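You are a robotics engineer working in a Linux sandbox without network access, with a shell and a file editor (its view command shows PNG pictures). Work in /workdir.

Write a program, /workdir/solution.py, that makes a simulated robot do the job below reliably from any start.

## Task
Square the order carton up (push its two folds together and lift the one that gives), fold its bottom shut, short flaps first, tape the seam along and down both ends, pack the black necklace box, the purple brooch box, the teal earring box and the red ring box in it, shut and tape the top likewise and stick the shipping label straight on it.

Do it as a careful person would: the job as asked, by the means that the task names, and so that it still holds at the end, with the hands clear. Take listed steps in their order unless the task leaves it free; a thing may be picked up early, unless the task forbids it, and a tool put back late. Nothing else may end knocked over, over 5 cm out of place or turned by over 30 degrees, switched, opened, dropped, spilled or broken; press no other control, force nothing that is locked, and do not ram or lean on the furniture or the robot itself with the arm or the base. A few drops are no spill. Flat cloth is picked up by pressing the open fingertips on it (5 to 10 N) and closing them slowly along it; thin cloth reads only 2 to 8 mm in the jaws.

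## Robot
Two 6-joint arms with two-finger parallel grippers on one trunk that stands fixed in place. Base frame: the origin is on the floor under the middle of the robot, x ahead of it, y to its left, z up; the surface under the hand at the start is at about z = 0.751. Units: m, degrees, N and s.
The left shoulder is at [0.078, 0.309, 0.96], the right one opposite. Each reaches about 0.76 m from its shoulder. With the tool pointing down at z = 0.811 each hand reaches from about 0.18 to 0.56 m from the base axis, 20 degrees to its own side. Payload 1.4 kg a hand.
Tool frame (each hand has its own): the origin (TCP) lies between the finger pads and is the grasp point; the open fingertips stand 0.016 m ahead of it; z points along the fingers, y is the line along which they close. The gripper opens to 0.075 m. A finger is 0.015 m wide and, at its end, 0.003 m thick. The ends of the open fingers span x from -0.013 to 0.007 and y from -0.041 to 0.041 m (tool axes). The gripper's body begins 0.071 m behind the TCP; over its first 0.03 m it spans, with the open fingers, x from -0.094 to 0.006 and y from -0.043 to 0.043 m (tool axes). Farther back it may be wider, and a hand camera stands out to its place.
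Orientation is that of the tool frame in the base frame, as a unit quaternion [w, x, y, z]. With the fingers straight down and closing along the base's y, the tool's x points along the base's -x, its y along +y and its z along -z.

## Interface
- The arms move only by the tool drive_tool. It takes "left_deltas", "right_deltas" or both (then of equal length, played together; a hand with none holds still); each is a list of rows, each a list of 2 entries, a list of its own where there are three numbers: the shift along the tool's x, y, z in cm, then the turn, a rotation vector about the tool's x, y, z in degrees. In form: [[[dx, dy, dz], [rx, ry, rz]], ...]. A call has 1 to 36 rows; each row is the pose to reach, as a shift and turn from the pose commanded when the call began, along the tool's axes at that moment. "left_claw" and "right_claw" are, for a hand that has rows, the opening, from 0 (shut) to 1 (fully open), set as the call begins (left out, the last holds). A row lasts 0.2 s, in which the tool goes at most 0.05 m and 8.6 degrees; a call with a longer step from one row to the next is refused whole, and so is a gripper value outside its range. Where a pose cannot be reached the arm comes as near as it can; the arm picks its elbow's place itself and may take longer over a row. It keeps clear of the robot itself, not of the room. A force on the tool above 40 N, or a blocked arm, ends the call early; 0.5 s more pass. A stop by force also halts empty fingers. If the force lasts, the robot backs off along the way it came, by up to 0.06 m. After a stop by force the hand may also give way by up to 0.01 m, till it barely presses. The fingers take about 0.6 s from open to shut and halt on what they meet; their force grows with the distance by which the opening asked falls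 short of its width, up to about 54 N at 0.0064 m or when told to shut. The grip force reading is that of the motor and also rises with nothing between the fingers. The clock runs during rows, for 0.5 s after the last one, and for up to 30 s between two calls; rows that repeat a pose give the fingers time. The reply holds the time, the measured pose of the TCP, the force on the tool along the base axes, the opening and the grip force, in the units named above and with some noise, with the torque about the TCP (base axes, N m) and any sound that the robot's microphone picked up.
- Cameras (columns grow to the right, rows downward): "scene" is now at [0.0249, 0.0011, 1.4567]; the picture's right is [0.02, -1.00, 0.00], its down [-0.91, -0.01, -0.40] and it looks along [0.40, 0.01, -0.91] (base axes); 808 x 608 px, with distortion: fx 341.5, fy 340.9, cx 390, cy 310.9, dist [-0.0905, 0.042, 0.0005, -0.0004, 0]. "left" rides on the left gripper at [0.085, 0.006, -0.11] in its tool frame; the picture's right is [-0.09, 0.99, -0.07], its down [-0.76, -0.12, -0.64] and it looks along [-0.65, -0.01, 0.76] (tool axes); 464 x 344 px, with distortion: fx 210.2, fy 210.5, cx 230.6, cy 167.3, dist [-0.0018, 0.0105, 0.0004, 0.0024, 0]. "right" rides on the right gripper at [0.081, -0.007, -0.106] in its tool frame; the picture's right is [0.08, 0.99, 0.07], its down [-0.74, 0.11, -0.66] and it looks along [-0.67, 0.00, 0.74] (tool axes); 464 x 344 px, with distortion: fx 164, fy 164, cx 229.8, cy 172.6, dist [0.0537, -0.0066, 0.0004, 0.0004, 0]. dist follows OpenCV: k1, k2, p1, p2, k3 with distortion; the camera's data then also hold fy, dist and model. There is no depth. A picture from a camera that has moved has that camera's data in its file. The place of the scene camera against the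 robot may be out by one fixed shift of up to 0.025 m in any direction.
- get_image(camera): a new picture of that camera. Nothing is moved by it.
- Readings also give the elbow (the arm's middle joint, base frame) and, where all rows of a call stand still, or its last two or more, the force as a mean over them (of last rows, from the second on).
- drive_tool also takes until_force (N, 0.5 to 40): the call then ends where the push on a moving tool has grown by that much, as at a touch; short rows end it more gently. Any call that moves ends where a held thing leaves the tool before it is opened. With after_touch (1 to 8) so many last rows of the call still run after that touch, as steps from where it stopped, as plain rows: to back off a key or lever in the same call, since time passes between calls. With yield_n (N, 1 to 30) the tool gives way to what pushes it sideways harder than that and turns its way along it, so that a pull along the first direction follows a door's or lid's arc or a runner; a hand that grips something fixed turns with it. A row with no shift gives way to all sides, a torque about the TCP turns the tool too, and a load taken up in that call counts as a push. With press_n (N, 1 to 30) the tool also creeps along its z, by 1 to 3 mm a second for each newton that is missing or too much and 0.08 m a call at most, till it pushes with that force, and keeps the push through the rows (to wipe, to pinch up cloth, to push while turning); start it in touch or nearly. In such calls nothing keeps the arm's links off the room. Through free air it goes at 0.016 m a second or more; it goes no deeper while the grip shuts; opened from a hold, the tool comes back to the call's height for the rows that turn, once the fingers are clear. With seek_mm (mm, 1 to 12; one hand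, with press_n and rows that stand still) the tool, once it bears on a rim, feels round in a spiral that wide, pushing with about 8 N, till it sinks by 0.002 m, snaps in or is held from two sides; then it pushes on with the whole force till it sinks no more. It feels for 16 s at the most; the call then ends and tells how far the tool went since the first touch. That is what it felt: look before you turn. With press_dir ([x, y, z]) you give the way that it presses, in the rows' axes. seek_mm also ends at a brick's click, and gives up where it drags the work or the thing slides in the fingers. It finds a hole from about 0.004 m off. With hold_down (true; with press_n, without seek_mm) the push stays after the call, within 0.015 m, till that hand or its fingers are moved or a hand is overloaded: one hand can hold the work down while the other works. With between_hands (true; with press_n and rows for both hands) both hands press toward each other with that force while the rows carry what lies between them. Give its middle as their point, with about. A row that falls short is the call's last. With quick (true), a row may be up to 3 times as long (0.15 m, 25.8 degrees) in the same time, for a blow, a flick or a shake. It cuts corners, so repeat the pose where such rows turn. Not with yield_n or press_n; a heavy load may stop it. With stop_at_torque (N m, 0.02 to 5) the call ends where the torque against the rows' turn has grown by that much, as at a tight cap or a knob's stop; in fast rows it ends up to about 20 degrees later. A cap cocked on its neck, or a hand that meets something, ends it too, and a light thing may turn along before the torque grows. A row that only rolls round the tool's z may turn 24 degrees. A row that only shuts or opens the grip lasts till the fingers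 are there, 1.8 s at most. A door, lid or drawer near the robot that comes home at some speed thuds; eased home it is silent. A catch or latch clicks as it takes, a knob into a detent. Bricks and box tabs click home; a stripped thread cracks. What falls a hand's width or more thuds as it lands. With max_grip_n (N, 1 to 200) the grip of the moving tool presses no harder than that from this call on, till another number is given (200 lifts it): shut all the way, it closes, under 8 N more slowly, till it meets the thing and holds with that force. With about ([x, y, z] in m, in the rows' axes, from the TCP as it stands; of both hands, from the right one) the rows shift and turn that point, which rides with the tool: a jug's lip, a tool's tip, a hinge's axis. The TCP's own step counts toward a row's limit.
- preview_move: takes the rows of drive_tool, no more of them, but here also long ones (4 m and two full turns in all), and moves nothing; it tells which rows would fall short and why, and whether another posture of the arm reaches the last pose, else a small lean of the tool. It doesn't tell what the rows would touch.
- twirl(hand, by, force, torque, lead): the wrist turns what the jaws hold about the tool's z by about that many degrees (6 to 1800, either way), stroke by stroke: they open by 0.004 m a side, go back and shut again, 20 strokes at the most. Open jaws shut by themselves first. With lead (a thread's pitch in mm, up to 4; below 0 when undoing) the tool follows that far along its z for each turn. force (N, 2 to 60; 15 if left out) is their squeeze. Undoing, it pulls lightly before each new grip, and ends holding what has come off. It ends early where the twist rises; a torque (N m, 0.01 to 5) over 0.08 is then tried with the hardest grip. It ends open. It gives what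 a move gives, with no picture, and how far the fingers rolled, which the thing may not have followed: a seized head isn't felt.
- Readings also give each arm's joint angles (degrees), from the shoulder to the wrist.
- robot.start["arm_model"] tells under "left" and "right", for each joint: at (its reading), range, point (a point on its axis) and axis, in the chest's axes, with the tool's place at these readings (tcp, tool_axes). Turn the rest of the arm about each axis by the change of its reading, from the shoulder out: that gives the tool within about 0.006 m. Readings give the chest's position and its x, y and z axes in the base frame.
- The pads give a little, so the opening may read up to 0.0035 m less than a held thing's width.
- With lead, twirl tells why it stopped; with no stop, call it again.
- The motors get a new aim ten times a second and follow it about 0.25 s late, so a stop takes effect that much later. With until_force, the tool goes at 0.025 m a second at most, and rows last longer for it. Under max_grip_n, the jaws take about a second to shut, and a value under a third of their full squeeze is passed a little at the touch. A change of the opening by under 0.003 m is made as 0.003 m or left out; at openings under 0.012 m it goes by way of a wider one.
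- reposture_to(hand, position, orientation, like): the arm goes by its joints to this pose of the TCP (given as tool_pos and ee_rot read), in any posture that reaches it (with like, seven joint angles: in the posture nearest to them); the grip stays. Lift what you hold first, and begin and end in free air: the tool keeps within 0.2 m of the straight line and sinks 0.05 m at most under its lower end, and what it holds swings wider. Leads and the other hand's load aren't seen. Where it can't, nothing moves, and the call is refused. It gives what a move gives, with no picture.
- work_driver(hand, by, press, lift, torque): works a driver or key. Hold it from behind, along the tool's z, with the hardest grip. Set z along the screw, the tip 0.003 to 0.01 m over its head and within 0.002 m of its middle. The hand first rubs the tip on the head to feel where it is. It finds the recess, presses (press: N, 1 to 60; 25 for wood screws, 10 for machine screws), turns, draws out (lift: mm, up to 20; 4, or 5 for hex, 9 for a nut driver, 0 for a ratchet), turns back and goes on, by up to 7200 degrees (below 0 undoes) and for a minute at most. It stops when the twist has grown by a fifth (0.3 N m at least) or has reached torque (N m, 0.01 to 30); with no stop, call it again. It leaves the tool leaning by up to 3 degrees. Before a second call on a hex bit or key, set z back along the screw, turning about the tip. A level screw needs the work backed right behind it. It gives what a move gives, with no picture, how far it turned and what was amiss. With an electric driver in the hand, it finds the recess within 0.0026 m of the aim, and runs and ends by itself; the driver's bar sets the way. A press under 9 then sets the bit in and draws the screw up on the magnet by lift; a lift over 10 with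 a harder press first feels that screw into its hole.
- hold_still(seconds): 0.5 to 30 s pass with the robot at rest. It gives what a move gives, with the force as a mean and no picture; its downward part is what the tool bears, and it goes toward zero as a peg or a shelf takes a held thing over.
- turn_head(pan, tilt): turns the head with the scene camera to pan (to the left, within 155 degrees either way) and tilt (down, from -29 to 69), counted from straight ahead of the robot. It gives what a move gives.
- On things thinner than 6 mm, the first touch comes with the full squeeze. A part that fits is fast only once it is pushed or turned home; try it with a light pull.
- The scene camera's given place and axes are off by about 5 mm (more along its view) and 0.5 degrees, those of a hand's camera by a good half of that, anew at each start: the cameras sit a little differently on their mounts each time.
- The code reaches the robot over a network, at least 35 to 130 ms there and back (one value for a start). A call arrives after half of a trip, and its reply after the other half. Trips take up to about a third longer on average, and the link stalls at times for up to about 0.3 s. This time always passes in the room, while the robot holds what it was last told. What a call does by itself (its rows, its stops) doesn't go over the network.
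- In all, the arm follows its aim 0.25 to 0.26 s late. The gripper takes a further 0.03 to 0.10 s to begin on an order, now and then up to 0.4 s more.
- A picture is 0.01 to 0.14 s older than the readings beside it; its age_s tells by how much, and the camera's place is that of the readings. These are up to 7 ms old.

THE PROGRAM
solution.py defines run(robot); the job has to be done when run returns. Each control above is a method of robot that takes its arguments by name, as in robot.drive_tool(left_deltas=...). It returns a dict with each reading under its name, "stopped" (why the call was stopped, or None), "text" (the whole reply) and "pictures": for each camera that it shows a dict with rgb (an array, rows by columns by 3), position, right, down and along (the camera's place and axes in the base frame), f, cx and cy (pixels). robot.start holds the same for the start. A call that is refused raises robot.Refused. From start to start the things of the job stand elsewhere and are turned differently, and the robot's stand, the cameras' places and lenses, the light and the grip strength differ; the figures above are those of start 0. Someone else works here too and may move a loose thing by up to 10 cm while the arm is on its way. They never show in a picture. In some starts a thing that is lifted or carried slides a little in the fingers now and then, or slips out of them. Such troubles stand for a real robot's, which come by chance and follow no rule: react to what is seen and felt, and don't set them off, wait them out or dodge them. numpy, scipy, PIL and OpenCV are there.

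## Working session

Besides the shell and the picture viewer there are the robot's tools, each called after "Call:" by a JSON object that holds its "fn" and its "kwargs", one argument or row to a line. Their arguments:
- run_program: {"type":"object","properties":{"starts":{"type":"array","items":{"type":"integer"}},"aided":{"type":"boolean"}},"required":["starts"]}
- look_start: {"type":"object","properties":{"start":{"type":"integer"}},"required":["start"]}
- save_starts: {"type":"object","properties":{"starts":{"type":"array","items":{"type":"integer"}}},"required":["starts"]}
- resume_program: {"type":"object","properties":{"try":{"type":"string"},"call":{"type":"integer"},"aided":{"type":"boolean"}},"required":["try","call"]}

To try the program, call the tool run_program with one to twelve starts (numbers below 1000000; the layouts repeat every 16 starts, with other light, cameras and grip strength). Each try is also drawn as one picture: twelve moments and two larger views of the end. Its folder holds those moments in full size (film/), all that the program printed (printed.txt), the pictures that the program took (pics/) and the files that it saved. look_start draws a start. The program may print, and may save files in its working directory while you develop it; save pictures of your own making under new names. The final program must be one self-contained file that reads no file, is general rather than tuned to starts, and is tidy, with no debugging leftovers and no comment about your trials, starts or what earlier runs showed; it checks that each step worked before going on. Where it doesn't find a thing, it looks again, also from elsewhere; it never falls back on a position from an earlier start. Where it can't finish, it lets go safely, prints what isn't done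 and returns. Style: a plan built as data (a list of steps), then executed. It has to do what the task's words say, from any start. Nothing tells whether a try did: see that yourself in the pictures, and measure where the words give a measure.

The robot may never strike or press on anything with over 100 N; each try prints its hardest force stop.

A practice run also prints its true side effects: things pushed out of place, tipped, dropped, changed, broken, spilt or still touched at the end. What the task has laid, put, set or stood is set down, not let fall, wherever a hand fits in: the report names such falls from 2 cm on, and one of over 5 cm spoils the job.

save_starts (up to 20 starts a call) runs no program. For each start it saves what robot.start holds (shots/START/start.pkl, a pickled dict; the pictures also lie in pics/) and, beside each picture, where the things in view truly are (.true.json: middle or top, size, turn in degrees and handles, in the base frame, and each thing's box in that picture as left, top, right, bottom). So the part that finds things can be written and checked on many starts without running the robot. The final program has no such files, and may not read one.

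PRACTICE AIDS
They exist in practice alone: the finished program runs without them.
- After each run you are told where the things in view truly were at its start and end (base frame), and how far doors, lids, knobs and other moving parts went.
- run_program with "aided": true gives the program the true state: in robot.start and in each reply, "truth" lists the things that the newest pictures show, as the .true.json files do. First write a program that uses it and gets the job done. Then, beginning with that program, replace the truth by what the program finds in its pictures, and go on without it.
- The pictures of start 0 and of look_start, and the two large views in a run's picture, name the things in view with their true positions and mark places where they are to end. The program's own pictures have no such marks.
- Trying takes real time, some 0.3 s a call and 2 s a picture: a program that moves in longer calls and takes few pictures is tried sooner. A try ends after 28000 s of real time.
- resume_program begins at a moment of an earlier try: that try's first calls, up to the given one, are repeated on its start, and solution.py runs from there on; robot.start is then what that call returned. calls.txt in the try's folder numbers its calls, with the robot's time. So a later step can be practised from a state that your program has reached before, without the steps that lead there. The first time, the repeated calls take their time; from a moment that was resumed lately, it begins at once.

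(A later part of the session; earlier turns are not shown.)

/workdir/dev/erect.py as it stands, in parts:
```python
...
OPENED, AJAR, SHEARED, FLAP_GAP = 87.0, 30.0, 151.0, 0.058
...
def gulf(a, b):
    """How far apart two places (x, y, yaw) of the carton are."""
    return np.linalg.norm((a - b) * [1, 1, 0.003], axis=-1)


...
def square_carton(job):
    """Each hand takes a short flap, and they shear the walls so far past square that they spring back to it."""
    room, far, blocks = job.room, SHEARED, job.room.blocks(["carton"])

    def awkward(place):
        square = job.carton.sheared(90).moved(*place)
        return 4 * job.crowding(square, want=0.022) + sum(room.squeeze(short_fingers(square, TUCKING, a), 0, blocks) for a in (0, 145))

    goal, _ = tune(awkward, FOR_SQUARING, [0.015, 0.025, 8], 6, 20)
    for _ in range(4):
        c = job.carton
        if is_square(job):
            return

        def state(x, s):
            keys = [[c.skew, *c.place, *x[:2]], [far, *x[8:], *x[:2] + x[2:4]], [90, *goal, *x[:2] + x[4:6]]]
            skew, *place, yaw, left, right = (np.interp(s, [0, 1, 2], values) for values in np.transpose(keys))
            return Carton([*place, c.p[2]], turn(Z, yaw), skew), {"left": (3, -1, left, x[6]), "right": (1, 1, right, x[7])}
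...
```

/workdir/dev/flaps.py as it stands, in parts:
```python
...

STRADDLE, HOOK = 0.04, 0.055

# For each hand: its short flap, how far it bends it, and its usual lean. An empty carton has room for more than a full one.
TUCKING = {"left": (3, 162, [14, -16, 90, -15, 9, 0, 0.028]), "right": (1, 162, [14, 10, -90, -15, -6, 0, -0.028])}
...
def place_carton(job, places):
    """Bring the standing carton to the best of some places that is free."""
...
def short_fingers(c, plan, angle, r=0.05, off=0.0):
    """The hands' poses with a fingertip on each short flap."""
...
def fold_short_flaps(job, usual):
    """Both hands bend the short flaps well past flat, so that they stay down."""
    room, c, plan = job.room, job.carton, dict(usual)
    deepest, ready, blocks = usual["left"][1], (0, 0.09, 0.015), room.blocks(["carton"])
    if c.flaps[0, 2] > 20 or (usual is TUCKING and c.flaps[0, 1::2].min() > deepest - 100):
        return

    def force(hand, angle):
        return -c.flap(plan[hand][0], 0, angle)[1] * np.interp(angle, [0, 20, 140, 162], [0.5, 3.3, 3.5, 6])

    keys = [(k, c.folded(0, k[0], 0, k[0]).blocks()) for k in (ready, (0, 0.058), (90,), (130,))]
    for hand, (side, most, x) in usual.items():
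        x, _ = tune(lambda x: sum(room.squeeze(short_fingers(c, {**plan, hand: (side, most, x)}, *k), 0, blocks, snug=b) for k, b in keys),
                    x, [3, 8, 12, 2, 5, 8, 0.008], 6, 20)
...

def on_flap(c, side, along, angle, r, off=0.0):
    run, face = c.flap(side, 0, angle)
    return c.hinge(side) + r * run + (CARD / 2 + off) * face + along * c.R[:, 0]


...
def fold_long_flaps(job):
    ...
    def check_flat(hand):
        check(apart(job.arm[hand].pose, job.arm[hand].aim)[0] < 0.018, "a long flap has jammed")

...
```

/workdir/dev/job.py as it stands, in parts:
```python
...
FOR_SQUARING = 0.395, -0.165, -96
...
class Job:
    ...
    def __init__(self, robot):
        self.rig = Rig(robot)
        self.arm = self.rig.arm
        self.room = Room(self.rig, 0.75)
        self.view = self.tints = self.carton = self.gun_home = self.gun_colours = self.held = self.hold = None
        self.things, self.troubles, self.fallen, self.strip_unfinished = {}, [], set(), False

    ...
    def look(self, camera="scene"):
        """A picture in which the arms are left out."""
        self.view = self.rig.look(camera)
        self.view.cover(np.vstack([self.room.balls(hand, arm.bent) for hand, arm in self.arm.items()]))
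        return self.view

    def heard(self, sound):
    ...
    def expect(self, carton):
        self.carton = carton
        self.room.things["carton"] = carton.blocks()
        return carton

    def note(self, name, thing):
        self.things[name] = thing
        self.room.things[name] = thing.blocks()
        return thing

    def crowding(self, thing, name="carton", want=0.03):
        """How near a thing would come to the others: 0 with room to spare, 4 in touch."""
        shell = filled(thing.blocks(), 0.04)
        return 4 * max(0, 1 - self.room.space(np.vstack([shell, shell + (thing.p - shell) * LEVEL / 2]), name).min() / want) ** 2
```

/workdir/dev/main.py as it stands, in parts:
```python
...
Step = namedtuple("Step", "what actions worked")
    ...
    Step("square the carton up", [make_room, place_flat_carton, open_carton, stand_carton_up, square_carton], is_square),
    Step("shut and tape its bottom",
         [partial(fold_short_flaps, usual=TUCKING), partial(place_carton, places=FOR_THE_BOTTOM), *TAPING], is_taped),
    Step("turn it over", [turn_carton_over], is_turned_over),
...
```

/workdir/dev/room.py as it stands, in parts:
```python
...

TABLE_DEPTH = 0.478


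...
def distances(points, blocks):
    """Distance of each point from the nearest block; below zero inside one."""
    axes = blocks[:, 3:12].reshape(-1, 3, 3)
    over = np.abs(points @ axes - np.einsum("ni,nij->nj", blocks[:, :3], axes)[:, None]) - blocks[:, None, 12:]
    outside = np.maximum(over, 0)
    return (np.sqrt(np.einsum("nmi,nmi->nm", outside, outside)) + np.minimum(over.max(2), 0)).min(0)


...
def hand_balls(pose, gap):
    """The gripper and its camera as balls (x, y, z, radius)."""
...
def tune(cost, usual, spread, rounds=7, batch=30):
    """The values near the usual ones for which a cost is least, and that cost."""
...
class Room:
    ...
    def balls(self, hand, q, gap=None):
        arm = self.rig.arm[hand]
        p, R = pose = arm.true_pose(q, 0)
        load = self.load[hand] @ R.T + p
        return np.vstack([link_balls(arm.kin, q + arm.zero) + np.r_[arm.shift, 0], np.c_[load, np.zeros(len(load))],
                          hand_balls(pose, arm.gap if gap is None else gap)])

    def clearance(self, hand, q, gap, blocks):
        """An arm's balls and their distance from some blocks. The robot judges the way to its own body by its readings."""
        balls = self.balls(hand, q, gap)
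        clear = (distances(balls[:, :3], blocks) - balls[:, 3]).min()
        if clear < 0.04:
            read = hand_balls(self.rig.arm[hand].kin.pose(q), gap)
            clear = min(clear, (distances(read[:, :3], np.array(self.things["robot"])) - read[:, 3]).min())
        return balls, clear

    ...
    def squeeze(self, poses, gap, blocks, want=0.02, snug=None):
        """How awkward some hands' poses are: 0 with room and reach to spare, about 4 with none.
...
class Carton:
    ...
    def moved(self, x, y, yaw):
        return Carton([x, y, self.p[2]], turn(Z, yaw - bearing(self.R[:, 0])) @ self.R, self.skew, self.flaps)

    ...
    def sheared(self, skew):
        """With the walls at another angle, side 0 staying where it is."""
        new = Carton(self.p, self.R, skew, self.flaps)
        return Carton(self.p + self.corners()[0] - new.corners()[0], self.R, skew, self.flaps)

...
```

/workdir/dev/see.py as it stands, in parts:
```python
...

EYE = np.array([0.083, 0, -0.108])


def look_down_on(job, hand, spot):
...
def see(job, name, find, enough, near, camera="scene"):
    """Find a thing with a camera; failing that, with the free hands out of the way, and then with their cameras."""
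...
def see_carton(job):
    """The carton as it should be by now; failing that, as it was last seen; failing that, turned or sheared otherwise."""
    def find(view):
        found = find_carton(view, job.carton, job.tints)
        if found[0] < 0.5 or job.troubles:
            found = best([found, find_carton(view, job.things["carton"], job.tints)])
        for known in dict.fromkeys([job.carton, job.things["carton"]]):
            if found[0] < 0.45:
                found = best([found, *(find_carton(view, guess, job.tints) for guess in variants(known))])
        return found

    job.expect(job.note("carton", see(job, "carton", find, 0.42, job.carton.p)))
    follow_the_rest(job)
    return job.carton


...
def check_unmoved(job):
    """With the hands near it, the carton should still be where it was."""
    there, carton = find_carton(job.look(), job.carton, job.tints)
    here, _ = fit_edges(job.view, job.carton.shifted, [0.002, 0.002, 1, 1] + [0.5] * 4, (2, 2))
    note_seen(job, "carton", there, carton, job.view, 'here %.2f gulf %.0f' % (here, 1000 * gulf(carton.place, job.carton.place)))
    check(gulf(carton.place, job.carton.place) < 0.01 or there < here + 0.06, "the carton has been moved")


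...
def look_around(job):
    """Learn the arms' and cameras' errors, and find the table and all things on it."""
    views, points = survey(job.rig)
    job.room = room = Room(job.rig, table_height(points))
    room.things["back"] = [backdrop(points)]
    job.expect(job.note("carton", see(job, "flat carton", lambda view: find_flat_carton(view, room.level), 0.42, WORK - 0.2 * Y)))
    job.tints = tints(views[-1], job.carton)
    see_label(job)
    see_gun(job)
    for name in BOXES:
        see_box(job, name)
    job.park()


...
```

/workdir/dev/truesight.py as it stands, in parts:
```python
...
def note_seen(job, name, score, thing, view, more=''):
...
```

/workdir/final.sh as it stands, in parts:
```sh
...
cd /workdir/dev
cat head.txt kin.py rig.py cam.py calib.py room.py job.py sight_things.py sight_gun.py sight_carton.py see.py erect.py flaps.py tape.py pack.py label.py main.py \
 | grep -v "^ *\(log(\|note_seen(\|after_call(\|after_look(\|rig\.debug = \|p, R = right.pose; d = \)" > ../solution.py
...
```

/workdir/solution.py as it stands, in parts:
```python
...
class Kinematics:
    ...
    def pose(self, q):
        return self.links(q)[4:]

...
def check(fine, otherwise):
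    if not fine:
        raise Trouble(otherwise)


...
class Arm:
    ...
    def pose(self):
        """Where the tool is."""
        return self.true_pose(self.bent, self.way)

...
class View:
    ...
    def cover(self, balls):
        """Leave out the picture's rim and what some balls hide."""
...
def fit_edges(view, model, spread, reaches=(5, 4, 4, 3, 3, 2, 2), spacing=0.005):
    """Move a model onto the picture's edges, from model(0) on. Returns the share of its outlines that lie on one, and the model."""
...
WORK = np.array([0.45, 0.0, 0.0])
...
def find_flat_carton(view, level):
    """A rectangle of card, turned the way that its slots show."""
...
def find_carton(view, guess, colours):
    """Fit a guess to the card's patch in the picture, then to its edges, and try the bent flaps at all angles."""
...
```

Call:
{"fn": "resume_program", "kwargs": {
  "try": "132_start5041",
  "call": 474
}}

```text
start 5041: the program ran to its end; ended at 859 s after 0 calls; force stops 0; side effects: none; picture: runs/137_start5041/film.png
truly, at the start (base frame, m): order carton middle [0.395, -0.194, 0.748], turned -89.0 degrees; black necklace box middle [0.345, 0.16, 0.76], turned -179.0 degrees; order carton inside top [0.353, -0.194, 0.822], turned -89.0 degrees; purple brooch box middle [0.308, 0.044, 0.762], turned -125.0 degrees; teal earring box middle [0.43, 0.061, 0.761], turned -117.0 degrees; red ring box middle [0.457, 0.141, 0.766], turned -132.0 degrees; shipping label middle [0.533, 0.03, 0.822], turned -90.0 degrees; order carton front bottom flap middle [0.311, -0.195, 0.748], turned to 0.0 degrees (shut 90.0, open 0.0); order carton left bottom flap middle [0.314, -0.162, 0.754], turned to 0.0 degrees (shut 90.0, open 0.0); order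 carton left wall middle [0.395, -0.161, 0.754], turned to 2.0 degrees (shut 90.0, open 0.0); order carton back bottom flap middle [0.313, -0.34, 0.756], turned to 0.0 degrees (shut 90.0, open 0.0); order carton back wall middle [0.397, -0.339, 0.756], turned to 178.0 degrees (shut 90.0, open 0.0); order carton front top flap middle [0.479, -0.193, 0.748], turned to 0.0 degrees (shut 90.0, open 0.0); order carton left top flap middle [0.475, -0.16, 0.754], turned to 0.0 degrees (shut 90.0, open 0.0); order carton back top flap middle [0.481, -0.337, 0.756], turned to 0.0 degrees (shut 90.0, open 0.0); red tape gun middle [0.447, -0.514, 0.775], turned 19.0 degrees
truly, at the end (base frame, m): order carton middle [0.405, -0.272, 0.795], turned 134.0 degrees; black necklace box middle [0.403, -0.222, 0.766], turned -141.0 degrees; purple brooch box middle [0.442, -0.171, 0.768], turned -137.0 degrees; teal earring box middle [0.527, -0.229, 0.768], turned -141.0 degrees; red ring box middle [0.49, -0.279, 0.773], turned 45.0 degrees; shipping label middle [0.533, 0.03, 0.822], turned -90.0 degrees; order carton back top flap middle [0.48, -0.19, 0.842], turned to 90.3 degrees (shut 90.0, open 0.0); order carton right top flap middle [0.409, -0.167, 0.839], turned to 90.0 degrees (shut 90.0, open 0.0); order carton back wall middle [0.507, -0.165, 0.795], turned to 92.6 degrees (shut 90.0, open 0.0); order carton right wall middle [0.382, -0.142, 0.795], turned to 87.4 degrees (shut 90.0, open 0.0); order carton front top flap middle [0.431, -0.247, 0.843], turned to 90.3 degrees (shut 90.0, open 0.0); order carton left top flap middle [0.503, -0.27, 0.839], turned to 90.0 degrees (shut 90.0, open 0.0); order carton left wall middle [0.53, -0.295, 0.795], turned to 87.4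 degrees (shut 90.0, open 0.0); label feeder middle [0.559, 0.03, 0.784], turned -90.0 degrees; red tape gun middle [0.419, -0.526, 0.774], turned 26.0 degrees; label printer power button middle [0.792, -0.138, 0.834], slid to -0.0 (shut 0.0, open 0.002)
truly, parts that move: order carton front bottom flap turns from 90 (shut) to 0 (open) degrees: 0 at the start, -8.4 to 90.4 on the way, 90 at the end; order carton left bottom flap turns from 90 (shut) to 0 (open) degrees: 0 at the start, 0 to 165.1 on the way, 89.7 at the end; order carton left wall turns from 90 (shut) to 0 (open) degrees: 2 at the start, 2 to 135 on the way, 87.4 at the end; order carton back bottom flap turns from 90 (shut) to 0 (open) degrees: 0 at the start, -11 to 90.3 on the way, 90 at the end; order carton back wall turns from 90 (shut) to 0 (open) degrees: 178 at the start, 45 to 178 on the way, 92.6 at the end; order carton front top flap turns from 90 (shut) to 0 (open) degrees: 0 at the start, -1.9 to 90.4 on the way, 90.3 at the end; order carton left top flap turns from 90 (shut) to 0 (open) degrees: 0 at the start, -1.3 to 128.6 on the way, 90 at the end; order carton back top flap turns from 90 (shut) to 0 (open) degrees: 0 at the start, -3 to 90.3 on the way, 90.3 at the end
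STOPPED: stopped in row 32 (right hand): the held thing left the tool; the commanded pose is now the measured one
clock: 858.5 | left_tool_pos: [0.4632, -0.1282, 0.9106] | left_wrist_force: [-0.3, 1.2, 1.0] | left_finger_gap: 0.0 | left_grasp_force: 36.4 | left_joint angles: [34.5, 44.0, 0.0, 91.6, -25.0, 41.0, -2.2] | right_tool_pos: [0.4787, -0.5306, 1.0217] | right_wrist_force: [0.2, -0.1, -0.7] | right_finger_gap: 0.0 | right_grasp_force: 40.5 | right_joint angles: [-31.6, 6.5, 0.0, 104.7, 22.1, 97.1, 89.3] | right joints allow a turn about the tool's z of: [20.0, -210.0] | heard: thud | stopped in row 32 (right hand): the held thing left the tool; the commanded pose is now the measured one
```

```bash
cd /workdir && cp dev/final_130.txt solution.py; for s in 5026 5041 5183; do echo $s; paste <(grep get_image runs/132_start$s/calls.txt | awk '{print $1}') <(ls runs/132_start$s/pics | grep png | tail -n +4) | awk '$1>425{printf "%s=%s ",$1,substr($2,1,5)}'; echo; done; cat dev/tape.py
```

```text
5026
441=472_s 443=474_r 445=476_r 452=483_r 457=488_r 464=495_r 473=505_r 476=508_r 488=520_r 502=535_s 503=536_s 504=537_s 505=538_s 507=540_s 513=546_s 515=548_s 517=550_s 533=566_s 534=567_s 535=568_s 536=569_s 540=573_s 542=575_r 549=582_r 556=589_s 
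5041
429=458_s 431=460_r 438=467_r 443=472_r 450=479_r 459=489_r 462=492_r 473=503_r 487=518_s 488=519_s 489=520_s 490=521_s 492=523_s 500=531_s 502=533_s 504=535_s 520=551_s 521=552_s 522=553_s 523=554_s 527=558_s 538=569_s 539=570_s 540=571_s 541=572_s 545=576_s 556=587_s 557=588_s 558=589_s 559=590_s 563=594_s 567=598_s 571=602_s 573=604_r 580=611_r 587=618_s 
5183
434=462_s 436=464_r 443=471_r 458=486_s 459=487_s 460=488_s 461=489_s 464=492_s 472=500_s 475=503_s 487=515_s 489=517_r 496=524_r 501=529_r 508=536_r 517=545_r 520=549_r 532=561_r 541=570_s 542=571_s 543=572_s 545=574_s 553=582_s 555=584_s 557=586_s 559=588_s 575=604_s 576=605_s 577=606_s 578=607_s 


# ---------------------------------------------------------------- taping

GUN_GRASP = np.array([-0.078, -0.025, -0.008]), turn(Y, -25) @ frame(-Z, x=X)
GUN_WEIGHT, HOLD_DOWN = 4.0, 20.0
NO_TAPE, GUN_SLID = "no tape runs off the gun", "the tape gun has slid in the hand"

# The roller's way: along the seam from its middle, height over the lid, the gun's tilt,
# the push along and up, and the length of a row. Each part ends with a stretch on which tape is laid.
UP_THE_FIRST_END = [(-0.14, -0.042, 85, 0, 0, 0.015), (-0.121, -0.042, 85, 0, 0, 0.01), (-0.121, -0.042, 85, 2.5, 0, 0.001),
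                    (-0.121, -0.044, 85, 5, 0, 0.001), (-0.121, -0.034, 85, 5, 0.5, 0.002), (-0.121, -0.008, 85, 4.7, 0.5, 0.004)]
TO_THE_MIDDLE = [(-0.121, -0.005, 85, 0.5, 0.5, 0.001), (-0.122, 0.016, 85, 0, 0.8, 0.005), (-0.102, 0.016, 85, 0.4, 0, 0.005),
                 (-0.099, 0.011, 85, 0.4, -4.8, 0.001), (-0.008, 0.011, 80, 0.4, -5.2, 0.007)]
ALONG_THE_REST = [(0.099, 0.011, 42, 0.3, -5, 0.01)]
DOWN_THE_OTHER_END = [(0.102, 0.011, 41, 0.3, -0.5, 0.002), (0.126, 0.014, 36, 0.5, 0, 0.006), (0.126, -0.008, 33, 0, -0.5, 0.006),
                      (0.121, -0.01, 33, -5, -0.3, 0.0015), (0.122, -0.044, 33, -5.2, -0.4, 0.004)]
CUT = [(0.122 + max(0, tilt - 48) / 2000, -0.044, tilt, -5, 0, 0.005) for tilt in (44, 49, 53, 57)]


def first_in_reach(job, poses):
    return max(poses, key=lambda pose: min(3, *map(job.arm["right"].margin, (pose, raised(pose, 0.07)))))


def gun_grasp(job):
    gun = job.things["gun"]
    return first_in_reach(job, ((gun.at(GUN_GRASP[0]), turn(Z, askew) @ gun.R @ GUN_GRASP[1]) for askew in range(38)))


def held_at(job, pose):
    return Gun(pose[0] + pose[1] @ job.held.p, pose[1] @ job.held.R)


def take_gun(job):
    """The wrist may only get askew to the handle, so a pinch with the fingertips first turns the gun into line."""
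    arm = job.arm["right"]
    for _ in range(4):
        pose = gun_grasp(job)
        job.go("right", raised(pose, 0.07), 0.06)
        if np.linalg.norm(see_gun(job, "right").at(GUN_GRASP[0]) + 0.07 * Z - arm.aim[0]) < 0.006:
            break
    else:
        raise Trouble("the tape gun does not lie still")
    job.move({"right": raised(pose, 0.02)}, step=0.015)
    job.jaws("right", 0.016, max_grip_n=200)
    job.jaws("right", 0.036)
    job.move({"right": pose}, step=0.01)
    job.jaws("right", 0, rows=4)
    check(0.018 < arm.gap < 0.028, "the tape gun's handle is not between the fingers")
    job.held = Gun(-GUN_GRASP[0] @ GUN_GRASP[1], GUN_GRASP[1].T)
    arm.weight, arm.weight_at = GUN_WEIGHT, job.held.at([-0.005, -0.012, 0])
    job.fallen.discard("gun")
    job.note("gun", held_at(job, arm.pose))
    job.room.carry("right", "gun")
    job.move({"right": raised(pose, 0.045)}, step=0.015)


def turn_gun_upright(job, goal):
    """If there is room for it, turn the gun low over the table to the way it stands in a pose of the hand."""
    room, arm, blocks = job.room, job.arm["right"], job.room.blocks(["table"])
    turns = [arm.true_pose(q, 0)[1] for q in np.linspace(arm.want, arm.joints(goal), 13)[2:]]

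    def way(spot):
        return [(np.r_[spot - R[:2] @ job.held.p, room.level + 0.04 - (room.load["right"] @ R[2]).min()], R) for R in turns]

    def costs(spot):
        cramped = max(0, 2 - 20 * room.space(np.r_[spot, room.level][None], "gun")[0])
        return [room.squeeze({"right": pose}, arm.gap, blocks, 0.045) + cramped for pose in way(spot)]

    spot, _ = tune(lambda spot: sum(costs(spot)), held_at(job, goal).p[:2] - [0.06, 0.14], [0.03, 0.03], 4, 10)
    if max(costs(spot)) < 1.5:
        job.go("right", way(spot)[0])
        job.rig.swing({"right": way(spot)[1:]}, step=0.035)
        check_gun_held(job)


def tape_seam(job):
    """Roll the tape up one end, along the seam and down the other end, and cut it there."""
    room, c, left, right = job.room, job.carton, job.arm["left"], job.arm["right"]
    way, across, lid, harder = -c.R[:, 0], c.R[:, 1], c.lid, 1 + 0.2 * job.troubles.count(NO_TAPE)

    def roller(s, z, tilt, *_):
        nose = turn(across, tilt) @ -way
        R = np.c_[nose, cross(nose, across), -across] @ job.held.R.T
        return lid + s * way + z * Z - R @ job.held.at(Gun.ROLLER), R

    def roll(row):
        job.move({"right": roller(*row)}, step=row[5], spin=4, push={"right": harder * (row[3] * way + row[4] * Z)})
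        p, R = right.pose; d = p + R @ right.at - lid; a = (R @ job.held.R)[:, 0]
        log('   roller s %.0f c %.0f z %.0f tilt %.0f' % (1000 * d @ way, 1000 * d @ across, 1000 * d[2], math.degrees(math.atan2(-a[2], -a @ way))), 'F', np.round([right.felt @ way, right.felt @ across, right.felt[2]], 1))

    def lay(rows):
        check(see_held_gun(job), GUN_SLID)
        right.at = job.held.at(Gun.ROLLER)
        for row in rows:
            roll(row)
        check(job.heard("rip"), NO_TAPE)

    def beside(x):
        return touch(lid + 0.056 * across + x[2] * way, -Z, turn(Z, x[0]) @ leaning(-across, x[1]) @ turn(Z, x[3]))

    check(see_held_gun(job), GUN_SLID)
    swept = [room.balls("right", right.ahead(right.joints(roller(*row)), NONE)) for row in (*ALONG_THE_REST, *DOWN_THE_OTHER_END[1:3], CUT[2])]
    blocks = np.vstack([room.blocks(["carton"]), block(lid + 0.15 * Z, c.R, [0.7, 0.05, 0.3])])

    def hindrance(x):
        cost = room.squeeze({"left": beside(x)}, 0, blocks, snug=c.blocks())
        if cost > 8:
            return cost + 8
        arm = link_balls(left.kin, left.ahead(left.joints(beside(x)), -14 * Z))
        return cost + 4 * max(0, 1 - min(room.between(arm, balls) for balls in swept) / 0.02) ** 2

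    x, _ = tune(hindrance, [45, 70, 0.03, 0], [12, 6, 0.004, 15], 5, 15)
    turn_gun_upright(job, roller(-0.15, -0.042, 85))
    job.go("right", roller(-0.15, -0.042, 85))
    check_gun_held(job)
    job.bear(left=-HOLD_DOWN * Z)
    job.strip_unfinished = True
    lay(UP_THE_FIRST_END)
    lid = lid + way * np.clip((held_at(job, right.pose).at(Gun.ROLLER) - lid) @ way + 0.12, -0.006, 0.006)
    lay(TO_THE_MIDDLE)
    job.bear(left=NONE, right=-6 * Z)
    job.move({"left": [raised(left.aim, 0.015), raised(beside(x), 0.015), beside(x)]}, step=0.015, claws={"left": 0})
    job.bear(left=-7 * Z)
    lay(ALONG_THE_REST)
    job.bear(left=2 * way - HOLD_DOWN * Z)
    lay(DOWN_THE_OTHER_END)
    job.strip_unfinished = False
    for row in CUT:
        roll(row)
        if job.heard("snap"):
            break
    roll((0.15, -0.04, row[2], 0, 0, 0.008))
    job.bear(left=NONE)
    job.move({"left": [raised(backed(left.aim, 0.005), 0.02), raised(backed(left.aim, 0.02), 0.035)]})
    roll((0.16, 0.05, row[2], 0, 0, 0.025))
    right.at = TIP


def is_taped(job):
    carton = see_carton(job)
    return taped(job.view, carton, job.tints) > 0.8 and not job.strip_unfinished


def put_gun_back(job):
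    if not see_held_gun(job):
        job.fallen.add("gun")
    arm, home, held = job.arm["right"], job.gun_home, job.held
    pose = first_in_reach(job, ((home.p - R @ held.p, R) for R in (turn(Z, askew) @ home.R @ held.R.T for askew in range(42))))
    job.go("right", raised(pose, 0.07))
    check_gun_held(job)
    job.move({"right": raised(pose, 0.004)}, step=0.015)
    arm.weight = 0.0
    job.move({"right": pose}, rest=1)
    job.jaws("right", 0.045)
    job.room.drop("right")
    job.move({"right": raised(pose, 0.07)})
    job.note("gun", held_at(job, pose))
    job.park()
    see_gun(job)


def is_gun_handy(job):
    return job.things["gun"].R[2, 2] > 0.9 and job.room.squeeze({"right": gun_grasp(job)}, 0.06, job.room.blocks(["gun", "table"])) < 4


def is_gun_home(job):
    gun, home = job.things["gun"], job.gun_home
    return (np.array(apart((gun.p, gun.R), (home.p, home.R))) < [0.035, 18]).all()


def shove_gun(job, track):
    """Draw the shut fingertips through some points, each given with the way in which they push there."""
    room, gun = job.room, job.things["gun"]
    others, table = room.blocks(["gun", "table"]), np.array(room.things["table"])
    outward = unit((track[0][0] - job.arm["right"].kin.base) * LEVEL)

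    def stroke(x):
        poses = [touch(*key, leaning(turn(Z, x[0]) @ outward, x[1]) @ turn(Z, x[2])) for key in track]
        return [raised(poses[0], 0.06), *poses, raised(blend(poses[-1], poses[0], 0.1), 0.06)]

    def cost(x):
        return sum(room.squeeze({"right": pose}, 0, others, snug=np.vstack([table, gun.blocks()]) if k < 2 else table)
                   for k, pose in enumerate(stroke(x)))

    x, _ = tune(cost, [0, 25, 0], [20, 15, 50], 6, 20)
    log('  nudge', _i(x), '%.1f' % _)
    job.go("right", stroke(x)[0], 0)
    job.move({"right": stroke(x)[1:]}, step=0.012)
    job.park()
    see_gun(job)


def roll_gun_onto_rim(job):
    room, gun = job.room, job.things["gun"]

    def rolled(x):
        guns = (resting_gun(gun.p - Gun.HEIGHT / 2 * Z + [s * x[0], s * x[1], 0], turn(Z, s * x[2]) @ gun.R @ turn(X, 80 * s))
                for s in np.linspace(0, 1, 6))
        return [(g.at([-0.11, -0.025, 0]), g.R @ turn(Y, x[3]) @ turn(Z, 180)) for g in guns]

    others, table = room.blocks(["gun", "table"]), np.array(room.things["table"])
    x, _ = tune(lambda x: sum(room.squeeze({"right": pose}, 0.045, others, snug=table) for pose in rolled(x)), [0, 0, 0, 5], [0.03, 0.03, 15, 6])
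    log('  nudge B', np.round(x, 3), '%.1f' % _)
    poses = rolled(x)
    job.go("right", backed(poses[0], 0.06), 0.06)
    job.move({"right": poses[0]}, step=0.015)
    job.jaws("right", 0, max_grip_n=200)
    job.move({"right": poses[1:]}, step=0.01, spin=5)
    job.jaws("right", 0.06)
    job.move({"right": backed(poses[-1], 0.06)}, step=0.015)
    job.note("gun", Gun(poses[-1][0] + poses[-1][1] @ poses[0][1].T @ (gun.p - poses[0][0]), poses[-1][1] @ poses[0][1].T @ gun.R))
    job.park()
    see_gun(job)


def right_gun(job, until):
    """Bit by bit, bring a gun that has fallen from its hub onto its rim, from there onto its plate, then round and home."""
    for _ in range(9):
        if until(job):
            return
        gun, hub = job.things["gun"], job.things["gun"].R[:, 2]
        askew = bearing(gun.R.T @ (job.gun_home.R[:, 0] if hub[2] > 0 else gun.p - job.arm["right"].kin.base))
        if abs(hub[2]) < 0.5:
            shove_gun(job, [(gun.p + out * hub + up * Z, -hub) for out, up in ((0.05, 0), (-0.015, 0.048), (-0.04, 0.048))])
        elif abs(askew) > 15:
            side = np.sign(askew)
            turned = [gun.R @ turn(Z, side * angle) for angle in np.linspace(-8, min(abs(askew), 55), 4)]
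            shove_gun(job, [(gun.p + R @ [-0.15, side * 0.008 - 0.025, 0] - 0.01 * Z, -side * R[:, 1]) for R in turned])
        elif hub[2] < 0:
            roll_gun_onto_rim(job)
        else:
            take_gun(job)
            put_gun_back(job)
    raise Trouble("the tape gun does not come to lie as it should")
```

```bash
cd /workdir; python3 - <<'E'
def sub(f,a,b):
    s=open('dev/'+f).read(); assert s.count(a)==1,(f,a,s.count(a)); open('dev/'+f,'w').write(s.replace(a,b))

sub('room.py','TABLE_DEPTH = 0.478\n','TABLE_DEPTH, SHOULDER_RADIUS = 0.478, 0.06\n')
sub('room.py','''        balls = self.balls(hand, q, gap)
        clear = (distances(balls[:, :3], blocks) - balls[:, 3]).min()
        if clear < 0.04:
            read = hand_balls(self.rig.arm[hand].kin.pose(q), gap)
            clear = min(clear, (distances(read[:, :3], np.array(self.things["robot"])) - read[:, 3]).min())
''','''        kin, balls = self.rig.arm[hand].kin, self.balls(hand, q, gap)
        clear = (distances(balls[:, :3], blocks) - balls[:, 3]).min()
        if clear < 0.04 or q[2] > 110:
            read = hand_balls(kin.pose(q), gap)
            shoulder = np.linalg.norm(read[:, :3] - kin.base, axis=1) - SHOULDER_RADIUS
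            clear = min(clear, (np.minimum(distances(read[:, :3], np.array(self.things["robot"])), shoulder) - read[:, 3]).min())
''')
sub('job.py','''        self.view = self.rig.look(camera)
        self.view.cover(np.vstack([self.room.balls(hand, arm.bent) for hand, arm in self.arm.items()]))
        return self.view
''','''        self.view = self.without_arms(self.rig.look(camera))
        return self.view

    def without_arms(self, view):
        """Leave out of a picture what the arms hide where they are now."""
        view.cover(np.vstack([self.room.balls(hand, arm.bent) for hand, arm in self.arm.items()]))
        return view
''')
sub('job.py','''        """A picture in which the arms are left out."""
''','')
sub('job.py','self.view = self.tints = self.carton = self.gun_home','self.view = self.tints = self.carton = self.carton_view = self.gun_home')
sub('see.py','''    """With the hands near it, the carton should still be where it was."""
    there, carton = find_carton(job.look(), job.carton, job.tints)
    here, _ = fit_edges(job.view, job.carton.shifted, [0.002, 0.002, 1, 1] + [0.5] * 4, (2, 2))
    note_seen(job, "carton", there, carton, job.view, 'here %.2f gulf %.0f' % (here, 1000 * gulf(carton.place, job.carton.place)))
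    check(gulf(carton.place, job.carton.place) < 0.01 or there < here + 0.06, "the carton has been moved")
''','''    """With the hands near it, the carton should still be where it was. A match that the earlier picture has as well does not count."""
    there, carton = find_carton(job.look(), job.carton, job.tints)
    here, before = (fit_edges(view, c.shifted, [0.002, 0.002, 1, 1] + [0.5] * 4, (2, 2))[0]
                    for view, c in ((job.view, job.carton), (job.without_arms(job.carton_view), carton)))
    note_seen(job, "carton", there, carton, job.view, 'here %.2f before %.2f gulf %.0f' % (here, before, 1000 * gulf(carton.place, job.carton.place)))
    check(gulf(carton.place, job.carton.place) < 0.01 or there < max(here, before) + 0.06 * (1 + job.troubles.count(MOVED)), MOVED)


def note_carton(job, carton):
    job.carton_view = job.view
    job.expect(job.note("carton", carton))
''')
sub('see.py','EYE = np.array([0.083, 0, -0.108])\n','EYE = np.array([0.083, 0, -0.108])\nMOVED = "the carton has been moved"\n')
sub('see.py','job.expect(job.note("carton", see(job, "carton", find, 0.42, job.carton.p)))','note_carton(job, see(job, "carton", find, 0.42, job.carton.p))')
sub('see.py','job.expect(job.note("carton", see(job, "flat carton", lambda view: find_flat_carton(view, room.level), 0.42, WORK - 0.2 * Y)))','note_carton(job, see(job, "flat carton", lambda view: find_flat_carton(view, room.level), 0.42, WORK - 0.2 * Y))')

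sub('erect.py','''    room, far, blocks = job.room, SHEARED, job.room.blocks(["carton"])

    def awkward(place):
        square = job.carton.sheared(90).moved(*place)
        return 4 * job.crowding(square, want=0.022) + sum(room.squeeze(short_fingers(square, TUCKING, a), 0, blocks) for a in (0, 145))

    goal, _ = tune(awkward, FOR_SQUARING, [0.015, 0.025, 8], 6, 20)
''','''    room, far, blocks, goal = job.room, SHEARED, job.room.blocks(["carton"]), tucking_place(job)
''')
sub('job.py','FOR_SQUARING','FOR_TUCKING')
sub('flaps.py','STRADDLE, HOOK = 0.04, 0.055\n','STRADDLE, HOOK = 0.04, 0.055\nJAMMED = "a long flap has jammed"\n')
sub('flaps.py',''' < 0.018, "a long flap has jammed")''',''' < 0.018, JAMMED)''')
sub('flaps.py','''    if c.flaps[0, 2] > 20 or (usual is TUCKING and c.flaps[0, 1::2].min() > deepest - 100):
''','''    if c.flaps[0, 2] > 20:
''')
sub('flaps.py','''def on_flap(c, side''','''def tucking_place(job):
    """A free place at which both hands reach well into the square carton."""
    def awkward(place):
        square = job.carton.sheared(90).moved(*place)
        return 4 * job.crowding(square, want=0.022) + sum(job.room.squeeze(short_fingers(square, TUCKING, a), 0, blocks) for a in (0, 145))

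    blocks = job.room.blocks(["carton"])
    return tune(awkward, FOR_TUCKING, [0.015, 0.025, 8], 6, 20)[0]


def tuck_short_flaps(job):
    """Fold the bottom's short flaps in if they stand up, or if the long ones have jammed on them twice."""
    c, jams = job.carton, job.troubles.count(JAMMED)
    if c.flaps[0, 2] <= 20 and (c.flaps[0, 1::2].min() <= TUCKING["left"][1] - 100 or (jams % 2 == 0 and JAMMED in job.troubles[-1:])):
        goal = tucking_place(job)
        if gulf(c.place, goal) > 0.04:
            place_carton(job, [goal])
        fold_short_flaps(job, TUCKING)


def on_flap(c, side''')
sub('main.py','''    Step("shut and tape its bottom",
         [partial(fold_short_flaps, usual=TUCKING), partial''','''    Step("shut and tape its bottom", [tuck_short_flaps, partial''')
E
grep -n 'note("carton"' dev/{job,see,erect,flaps,tape,pack,label,main,truesight,drive}.py; cat dev/dry.py dev/drive.py dev/truesight.py dryall.sh; ./final.sh; cp solution.py /tmp/new.py; cp dev/final_130.txt solution.py
```

```text
dev/see.py:97:    job.expect(job.note("carton", carton))
# dry run of solution.py on a purely kinematic robot
import sys, pickle, runpy, numpy as np
S = runpy.run_path('/workdir/solution.py'); globals().update({k: v for k, v in S.items() if not k.startswith('__')})
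class Dry:
    DRY = 1
    class Refused(Exception): pass
    def __init__(s, n):
        s.start = pickle.load(open(f'/workdir/shots/{n}/start.pkl', 'rb')); s.kin = {h: Kinematics(h) for h in HANDS}
        s.pose = {h: s.kin[h].pose(s.kin[h].from_reading(s.start['arm_model'][h]['at'])) for h in HANDS}; s.gap = dict(left=.075, right=.075); s.t = 0; s.truth = []; s.n = 0
    def adopt(s, rig, truth):
        s.pose = {h: a.sent for h, a in rig.arm.items()}; s.truth = list(truth.values())
    def reply(s):
        r = dict(s.start, stopped=None, text='', clock=s.t, truth=s.truth); s.n += 1
        for h in HANDS:
            q = s.kin[h].joints(*s.pose[h]); d = s.kin[h].side
            r[h + '_joint angles'] = [-d * q[0], q[1], 0, q[2], q[3], d * q[4] + 90, -d * q[5]]; r[h + '_finger_gap'] = s.gap[h]
        return r
    def drive_tool(s, **k):
        for h in HANDS:
            if h + '_deltas' in k:
                rows = k[h + '_deltas']; assert 1 <= len(rows) <= 36; p, R = s.pose[h]; last = p, R; m = 3 if k.get('quick') else 1
                for d, r in rows:
                    new = p + R @ d / 100, R @ from_rotvec(r); a, b = apart(last, new); last = new
                    if a > .05 * m or b > 8.6 * m: raise s.Refused('step too long')
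                s.pose[h] = last
                if h + '_claw' in k: s.gap[h] = k[h + '_claw'] * .075
        s.t += .5 + .2 * len(rows); return s.reply()
    def hold_still(s, seconds): s.t += seconds; return s.reply()
    def get_image(s, camera): return s.reply()
    def turn_head(s, pan, tilt): return s.reply()
    def reposture_to(s, hand, position, orientation, like=None): s.pose[hand] = np.array(position), from_quat(orientation); return s.reply()
r = Dry(int(sys.argv[1]) if len(sys.argv) > 1 else 3); run(r); print('dry ok: %d calls, %.0f s' % (r.n, r.t))

def enc(v):
    if isinstance(v, (Block, Carton, Gun)): return ('$', type(v).__name__, v.__dict__)
    return {k: enc(w) for k, w in v.items()} if isinstance(v, dict) else v
def dec(v):
    if isinstance(v, tuple) and len(v) == 3 and isinstance(v[0], str) and v[0] == '$':
        o = object.__new__(globals()[v[1]]); o.__dict__.update(v[2]); return o
    return {k: dec(w) for k, w in v.items()} if isinstance(v, dict) else v
def mark(job, name, at=None):
    checkpoint(job.rig, name, z0=job.room.level, at=at, job=enc({k: v for k, v in job.__dict__.items() if k not in ('rig', 'arm', 'room', 'view')}), room={k: v for k, v in job.room.__dict__.items() if k != 'rig'})
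def resumed(robot, run, n, base=None):
    g, ex = restore(robot, run, n, base); job = Job(g.robot); job.rig = g; job.arm = g.arm
    if 'job' not in ex: furnish(job, ex['z0'], ex['points']); return job, (0, 1)
    job.__dict__.update(dec(ex['job'])); job.room = Room(g, ex['z0']); job.room.__dict__.update(ex['room'])
    job.troubles = []
    if 'boxes' in job.__dict__: job.things = dict(job.__dict__.pop('boxes'), gun=job.__dict__.pop('gun'))
    return job, ex['at']
WATCH = {}
def watch(job):
    play = job.rig.play
    def low(k, v):
        if v < WATCH.get(k, (9e9,))[0]:
            f = sys._getframe(2)
            while f.f_code.co_name in ('line', 'swing', 'move', 'go', 'bear', 'park', 'roll', 'lay', 'lift', 'carry', 'fold'): f = f.f_back
            WATCH[k] = v, f.f_lineno
    def watched(paths, *a, **k):
        room = job.room; n = max(map(len, paths.values()))
        for i in range(n - 1, -1, -2):
            q = {h: paths[h][min(i, len(paths[h]) - 1)] if h in paths else job.arm[h].want for h in HANDS}; balls = {h: room.balls(h, q[h]) for h in HANDS}
            low('arms', 1000 * min(room.between(link_balls(job.arm[h].kin, q[h]), balls[other_hand(h)]) for h in HANDS))
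            for h in paths:
                A = job.arm[h]; low(h[0] + 'm', 2.5 * A.margin(A.true_pose(q[h], 0))); b = balls[h]
                for name, t in room.things.items():
                    if name not in ('carton', 'table') and distances(A.true_pose(q[h], 0)[0][None], np.array(t))[0] > 0.012: low(h[0] + '>' + name[:5], 1000 * (distances(b[:, :3], np.array(t)) - b[:, 3]).min())
        return play(paths, *a, **k)
    job.rig.play = watched
def watched(limit=9):
    s = ' '.join('%s%.0f@%d' % (k, v / (2.5 if k[1:] == 'm' else 1), n) for k, (v, n) in WATCH.items() if v < limit); WATCH.clear(); return s
class Enough(Exception): pass
def drive(job, at=(0, 0), until=(99, 0)):
    import traceback
    def wrap(k, i, action):
        name = getattr(action, 'func', action).__name__
        def wrapped(job):
            if i is not None and not job.troubles:
                if (k, i) < at: return
                if (k, i) >= until: raise Enough
            t = time.process_time(); log('>>', k, '-' if i is None else i, name)
            try:
                if (k, i) in FORCE: FORCE.pop((k, i))(job)
                r = (job.park() or True) if i is None and is_dry(job) else action(job)
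            except (Trouble, job.rig.robot.Refused) as e:
                tb = traceback.extract_tb(e.__traceback__); log('TROUBLE', name, e, [f.lineno for f in tb][1:3], tb[1].line[:90]); print('TROUBLE', k, name, e, '#%d' % _N[0]) if _LOG else None
                if _LOG: job.rig.look('scene')
                raise
            if w := watched(): log('   WATCH', w)
            if r is not None and not r: log('   NO'); print('NO', k, name)
            if i is not None: mark(job, '%s %.1f s' % (name, time.process_time() - t), (k, i + 1))
            return r
        return wrapped
    plain = {n: globals()[n] for n in ('let_go', 'look_again')}
    with suppress(Enough):
        for k, step in list(enumerate(PLAN))[at[0]:]:
            globals().update({n: wrap(k, None, f) for n, f in plain.items()})
            if not attempt(job, Step(step.what, [wrap(k, i, a) for i, a in enumerate(step.actions)], wrap(k, None, step.worked))):
                with suppress(Trouble, job.rig.robot.Refused): let_go(job)
                print('GIVEN UP', k); return
        log('ALL DONE'); print('ALL DONE') if _LOG else None
def run(robot):
    if hasattr(type(robot), 'DRY') and not RESUME:
        n = int(sys.argv[1]) % 16 if len(sys.argv) > 1 else 3; job, at = resumed(robot, (60 + n // 8, 16 + n), 42); at = (1, 0)
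    elif RESUME: job, at = resumed(robot, *RESUME)
    else: job, at = Job(Counted(robot)), (0, 0); note_truth(robot.start)
    if is_dry(job): watch(job); go_dry(); globals().update(TRIES=1)
    try: drive(job, AT or at, UNTIL)
    except Exception as e:
        import traceback; log(traceback.format_exc()); print('CRASH', repr(e)[:200], [(f.name, f.lineno) for f in traceback.extract_tb(e.__traceback__)][4:])
    if BYE: job.rig.swing(both(np.array([-100., -20, 60, 0, 0, 0]))); bye(job.rig)
def fail(job): raise Trouble('forced')
RESUME, AT, UNTIL, FORCE, BYE = None, None, (99, 0), {}, False

def is_dry(job): return hasattr(type(getattr(job.rig.robot, '_r', job.rig.robot)), 'DRY')
def t_carton(job, like=None):
    c = true_carton(job.rig, 'bottom'); like = like or job.carton
    if c.R[2, 2] < -0.7: c = true_carton(job.rig, 'top')
    if c.R[2, 2] > 0.7 and like and c.R[:, 0] @ like.R[:, 0] < 0: c = Carton(c.p, c.R @ turn(Z, 180), c.skew, c.flaps[:, [2, 3, 0, 1]])
    return c
def t_block(name, size, dyaw=90):
    t = TRUTH[name]; return Block(np.array(t['centre']) + OFF, turn(Z, t['yaw'] + dyaw), size)
def note_seen(job, name, score, thing, view, more=''):
    s = '  SEE %s %s %.2f %s y%.0f' % (name, view.camera[0], score, _i(1000 * thing.p[:2]), bearing(thing.R[:, 0])); car = 'carton' in name
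    if car: s += ' sk%.0f %s' % (thing.skew, _i(thing.flaps[0]))
    if 'gun' in name: s += ' ' + 'ABECD'[int(np.argmax([R[2] @ thing.R[2] for R in Gun.RESTS]))] + (' mid%s' % _i(1000 * thing.at(np.array([-0.039, -0.007, 0]))) if 'gun' in job.fallen else '')
    if TRUTH:
        t = t_carton(job, thing) if car else true_gun() if 'gun' in name else t_block('shipping label' if name == 'label' else name, thing.size); per = 360 if car or 'gun' in name else 90 if 'red' in name else 180
        s += ' ERR %s %.1f' % (_i(1000 * (thing.p - t.p)), (bearing(thing.R[:, 0]) - bearing(t.R[:, 0]) + per / 2) % per - per / 2)
        if car: s += ' sk%.0f %s' % (thing.skew - t.skew, _i(thing.flaps[0] - t.flaps[0]))
    log(s, more)
def go_dry():
    def see_held_gun(job): job.held = Gun(-GUN_GRASP[1].T @ GUN_GRASP[0], GUN_GRASP[1].T); return job.held
    def see_held_label(job, way):
        p, R = job.arm['left'].pose; S = turn(Z, bearing(way)) @ turn(Y, DROOP); return Block(p + R @ TIP + S[:, 0] * 0.043, S, LABEL)
    globals().update(see_held_gun=see_held_gun, see_held_label=see_held_label, see_carton=lambda job: job.carton, check_unmoved=lambda job: None, see_gun=lambda job, *a: job.things['gun'],
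                     see_box=lambda job, name, *a: job.things[name], see_label=lambda job: job.things['label'])
def furnish(job, z0, points):
    job.room = Room(job.rig, z0); job.things = {}
    for name in BOXES: job.note(name, t_block(name, BOXES[name]))
    label = job.note('label', t_block('shipping label', LABEL)); way = label.R[:, 0] * np.sign(label.R[0, 0])
    f = job.note('feeder', Block(label.p + 0.026 * way - 0.0375 * Z, label.R, FEEDER))
    job.room.things['back'] = [backdrop(points)]
    job.gun_home = job.note('gun', true_gun())
    job.expect(t_carton(job))
#!/bin/sh
cd /tmp; echo ${1:-$(seq 0 15)} | tr ' ' '\n' | OMP_NUM_THREADS=1 xargs -P2 -I{} sh -c 'python3 /workdir/dev/dry.py {} > /tmp/dry{}.txt 2>&1'
for n in ${1:-$(seq 0 15)}; do echo "== $n"; grep -v "(check\|roller s\|packed\|   by.* 0\.[0-9]$\|dry ok\|ALL DONE" /tmp/dry$n.txt | awk '/^>>/{s=$2"."$3; next}{print s, $0}' | cut -c1-${W:-170}; done
undefined {'FOR_SQUARING'}
unused set() set()
2759 lines; longest 148
```

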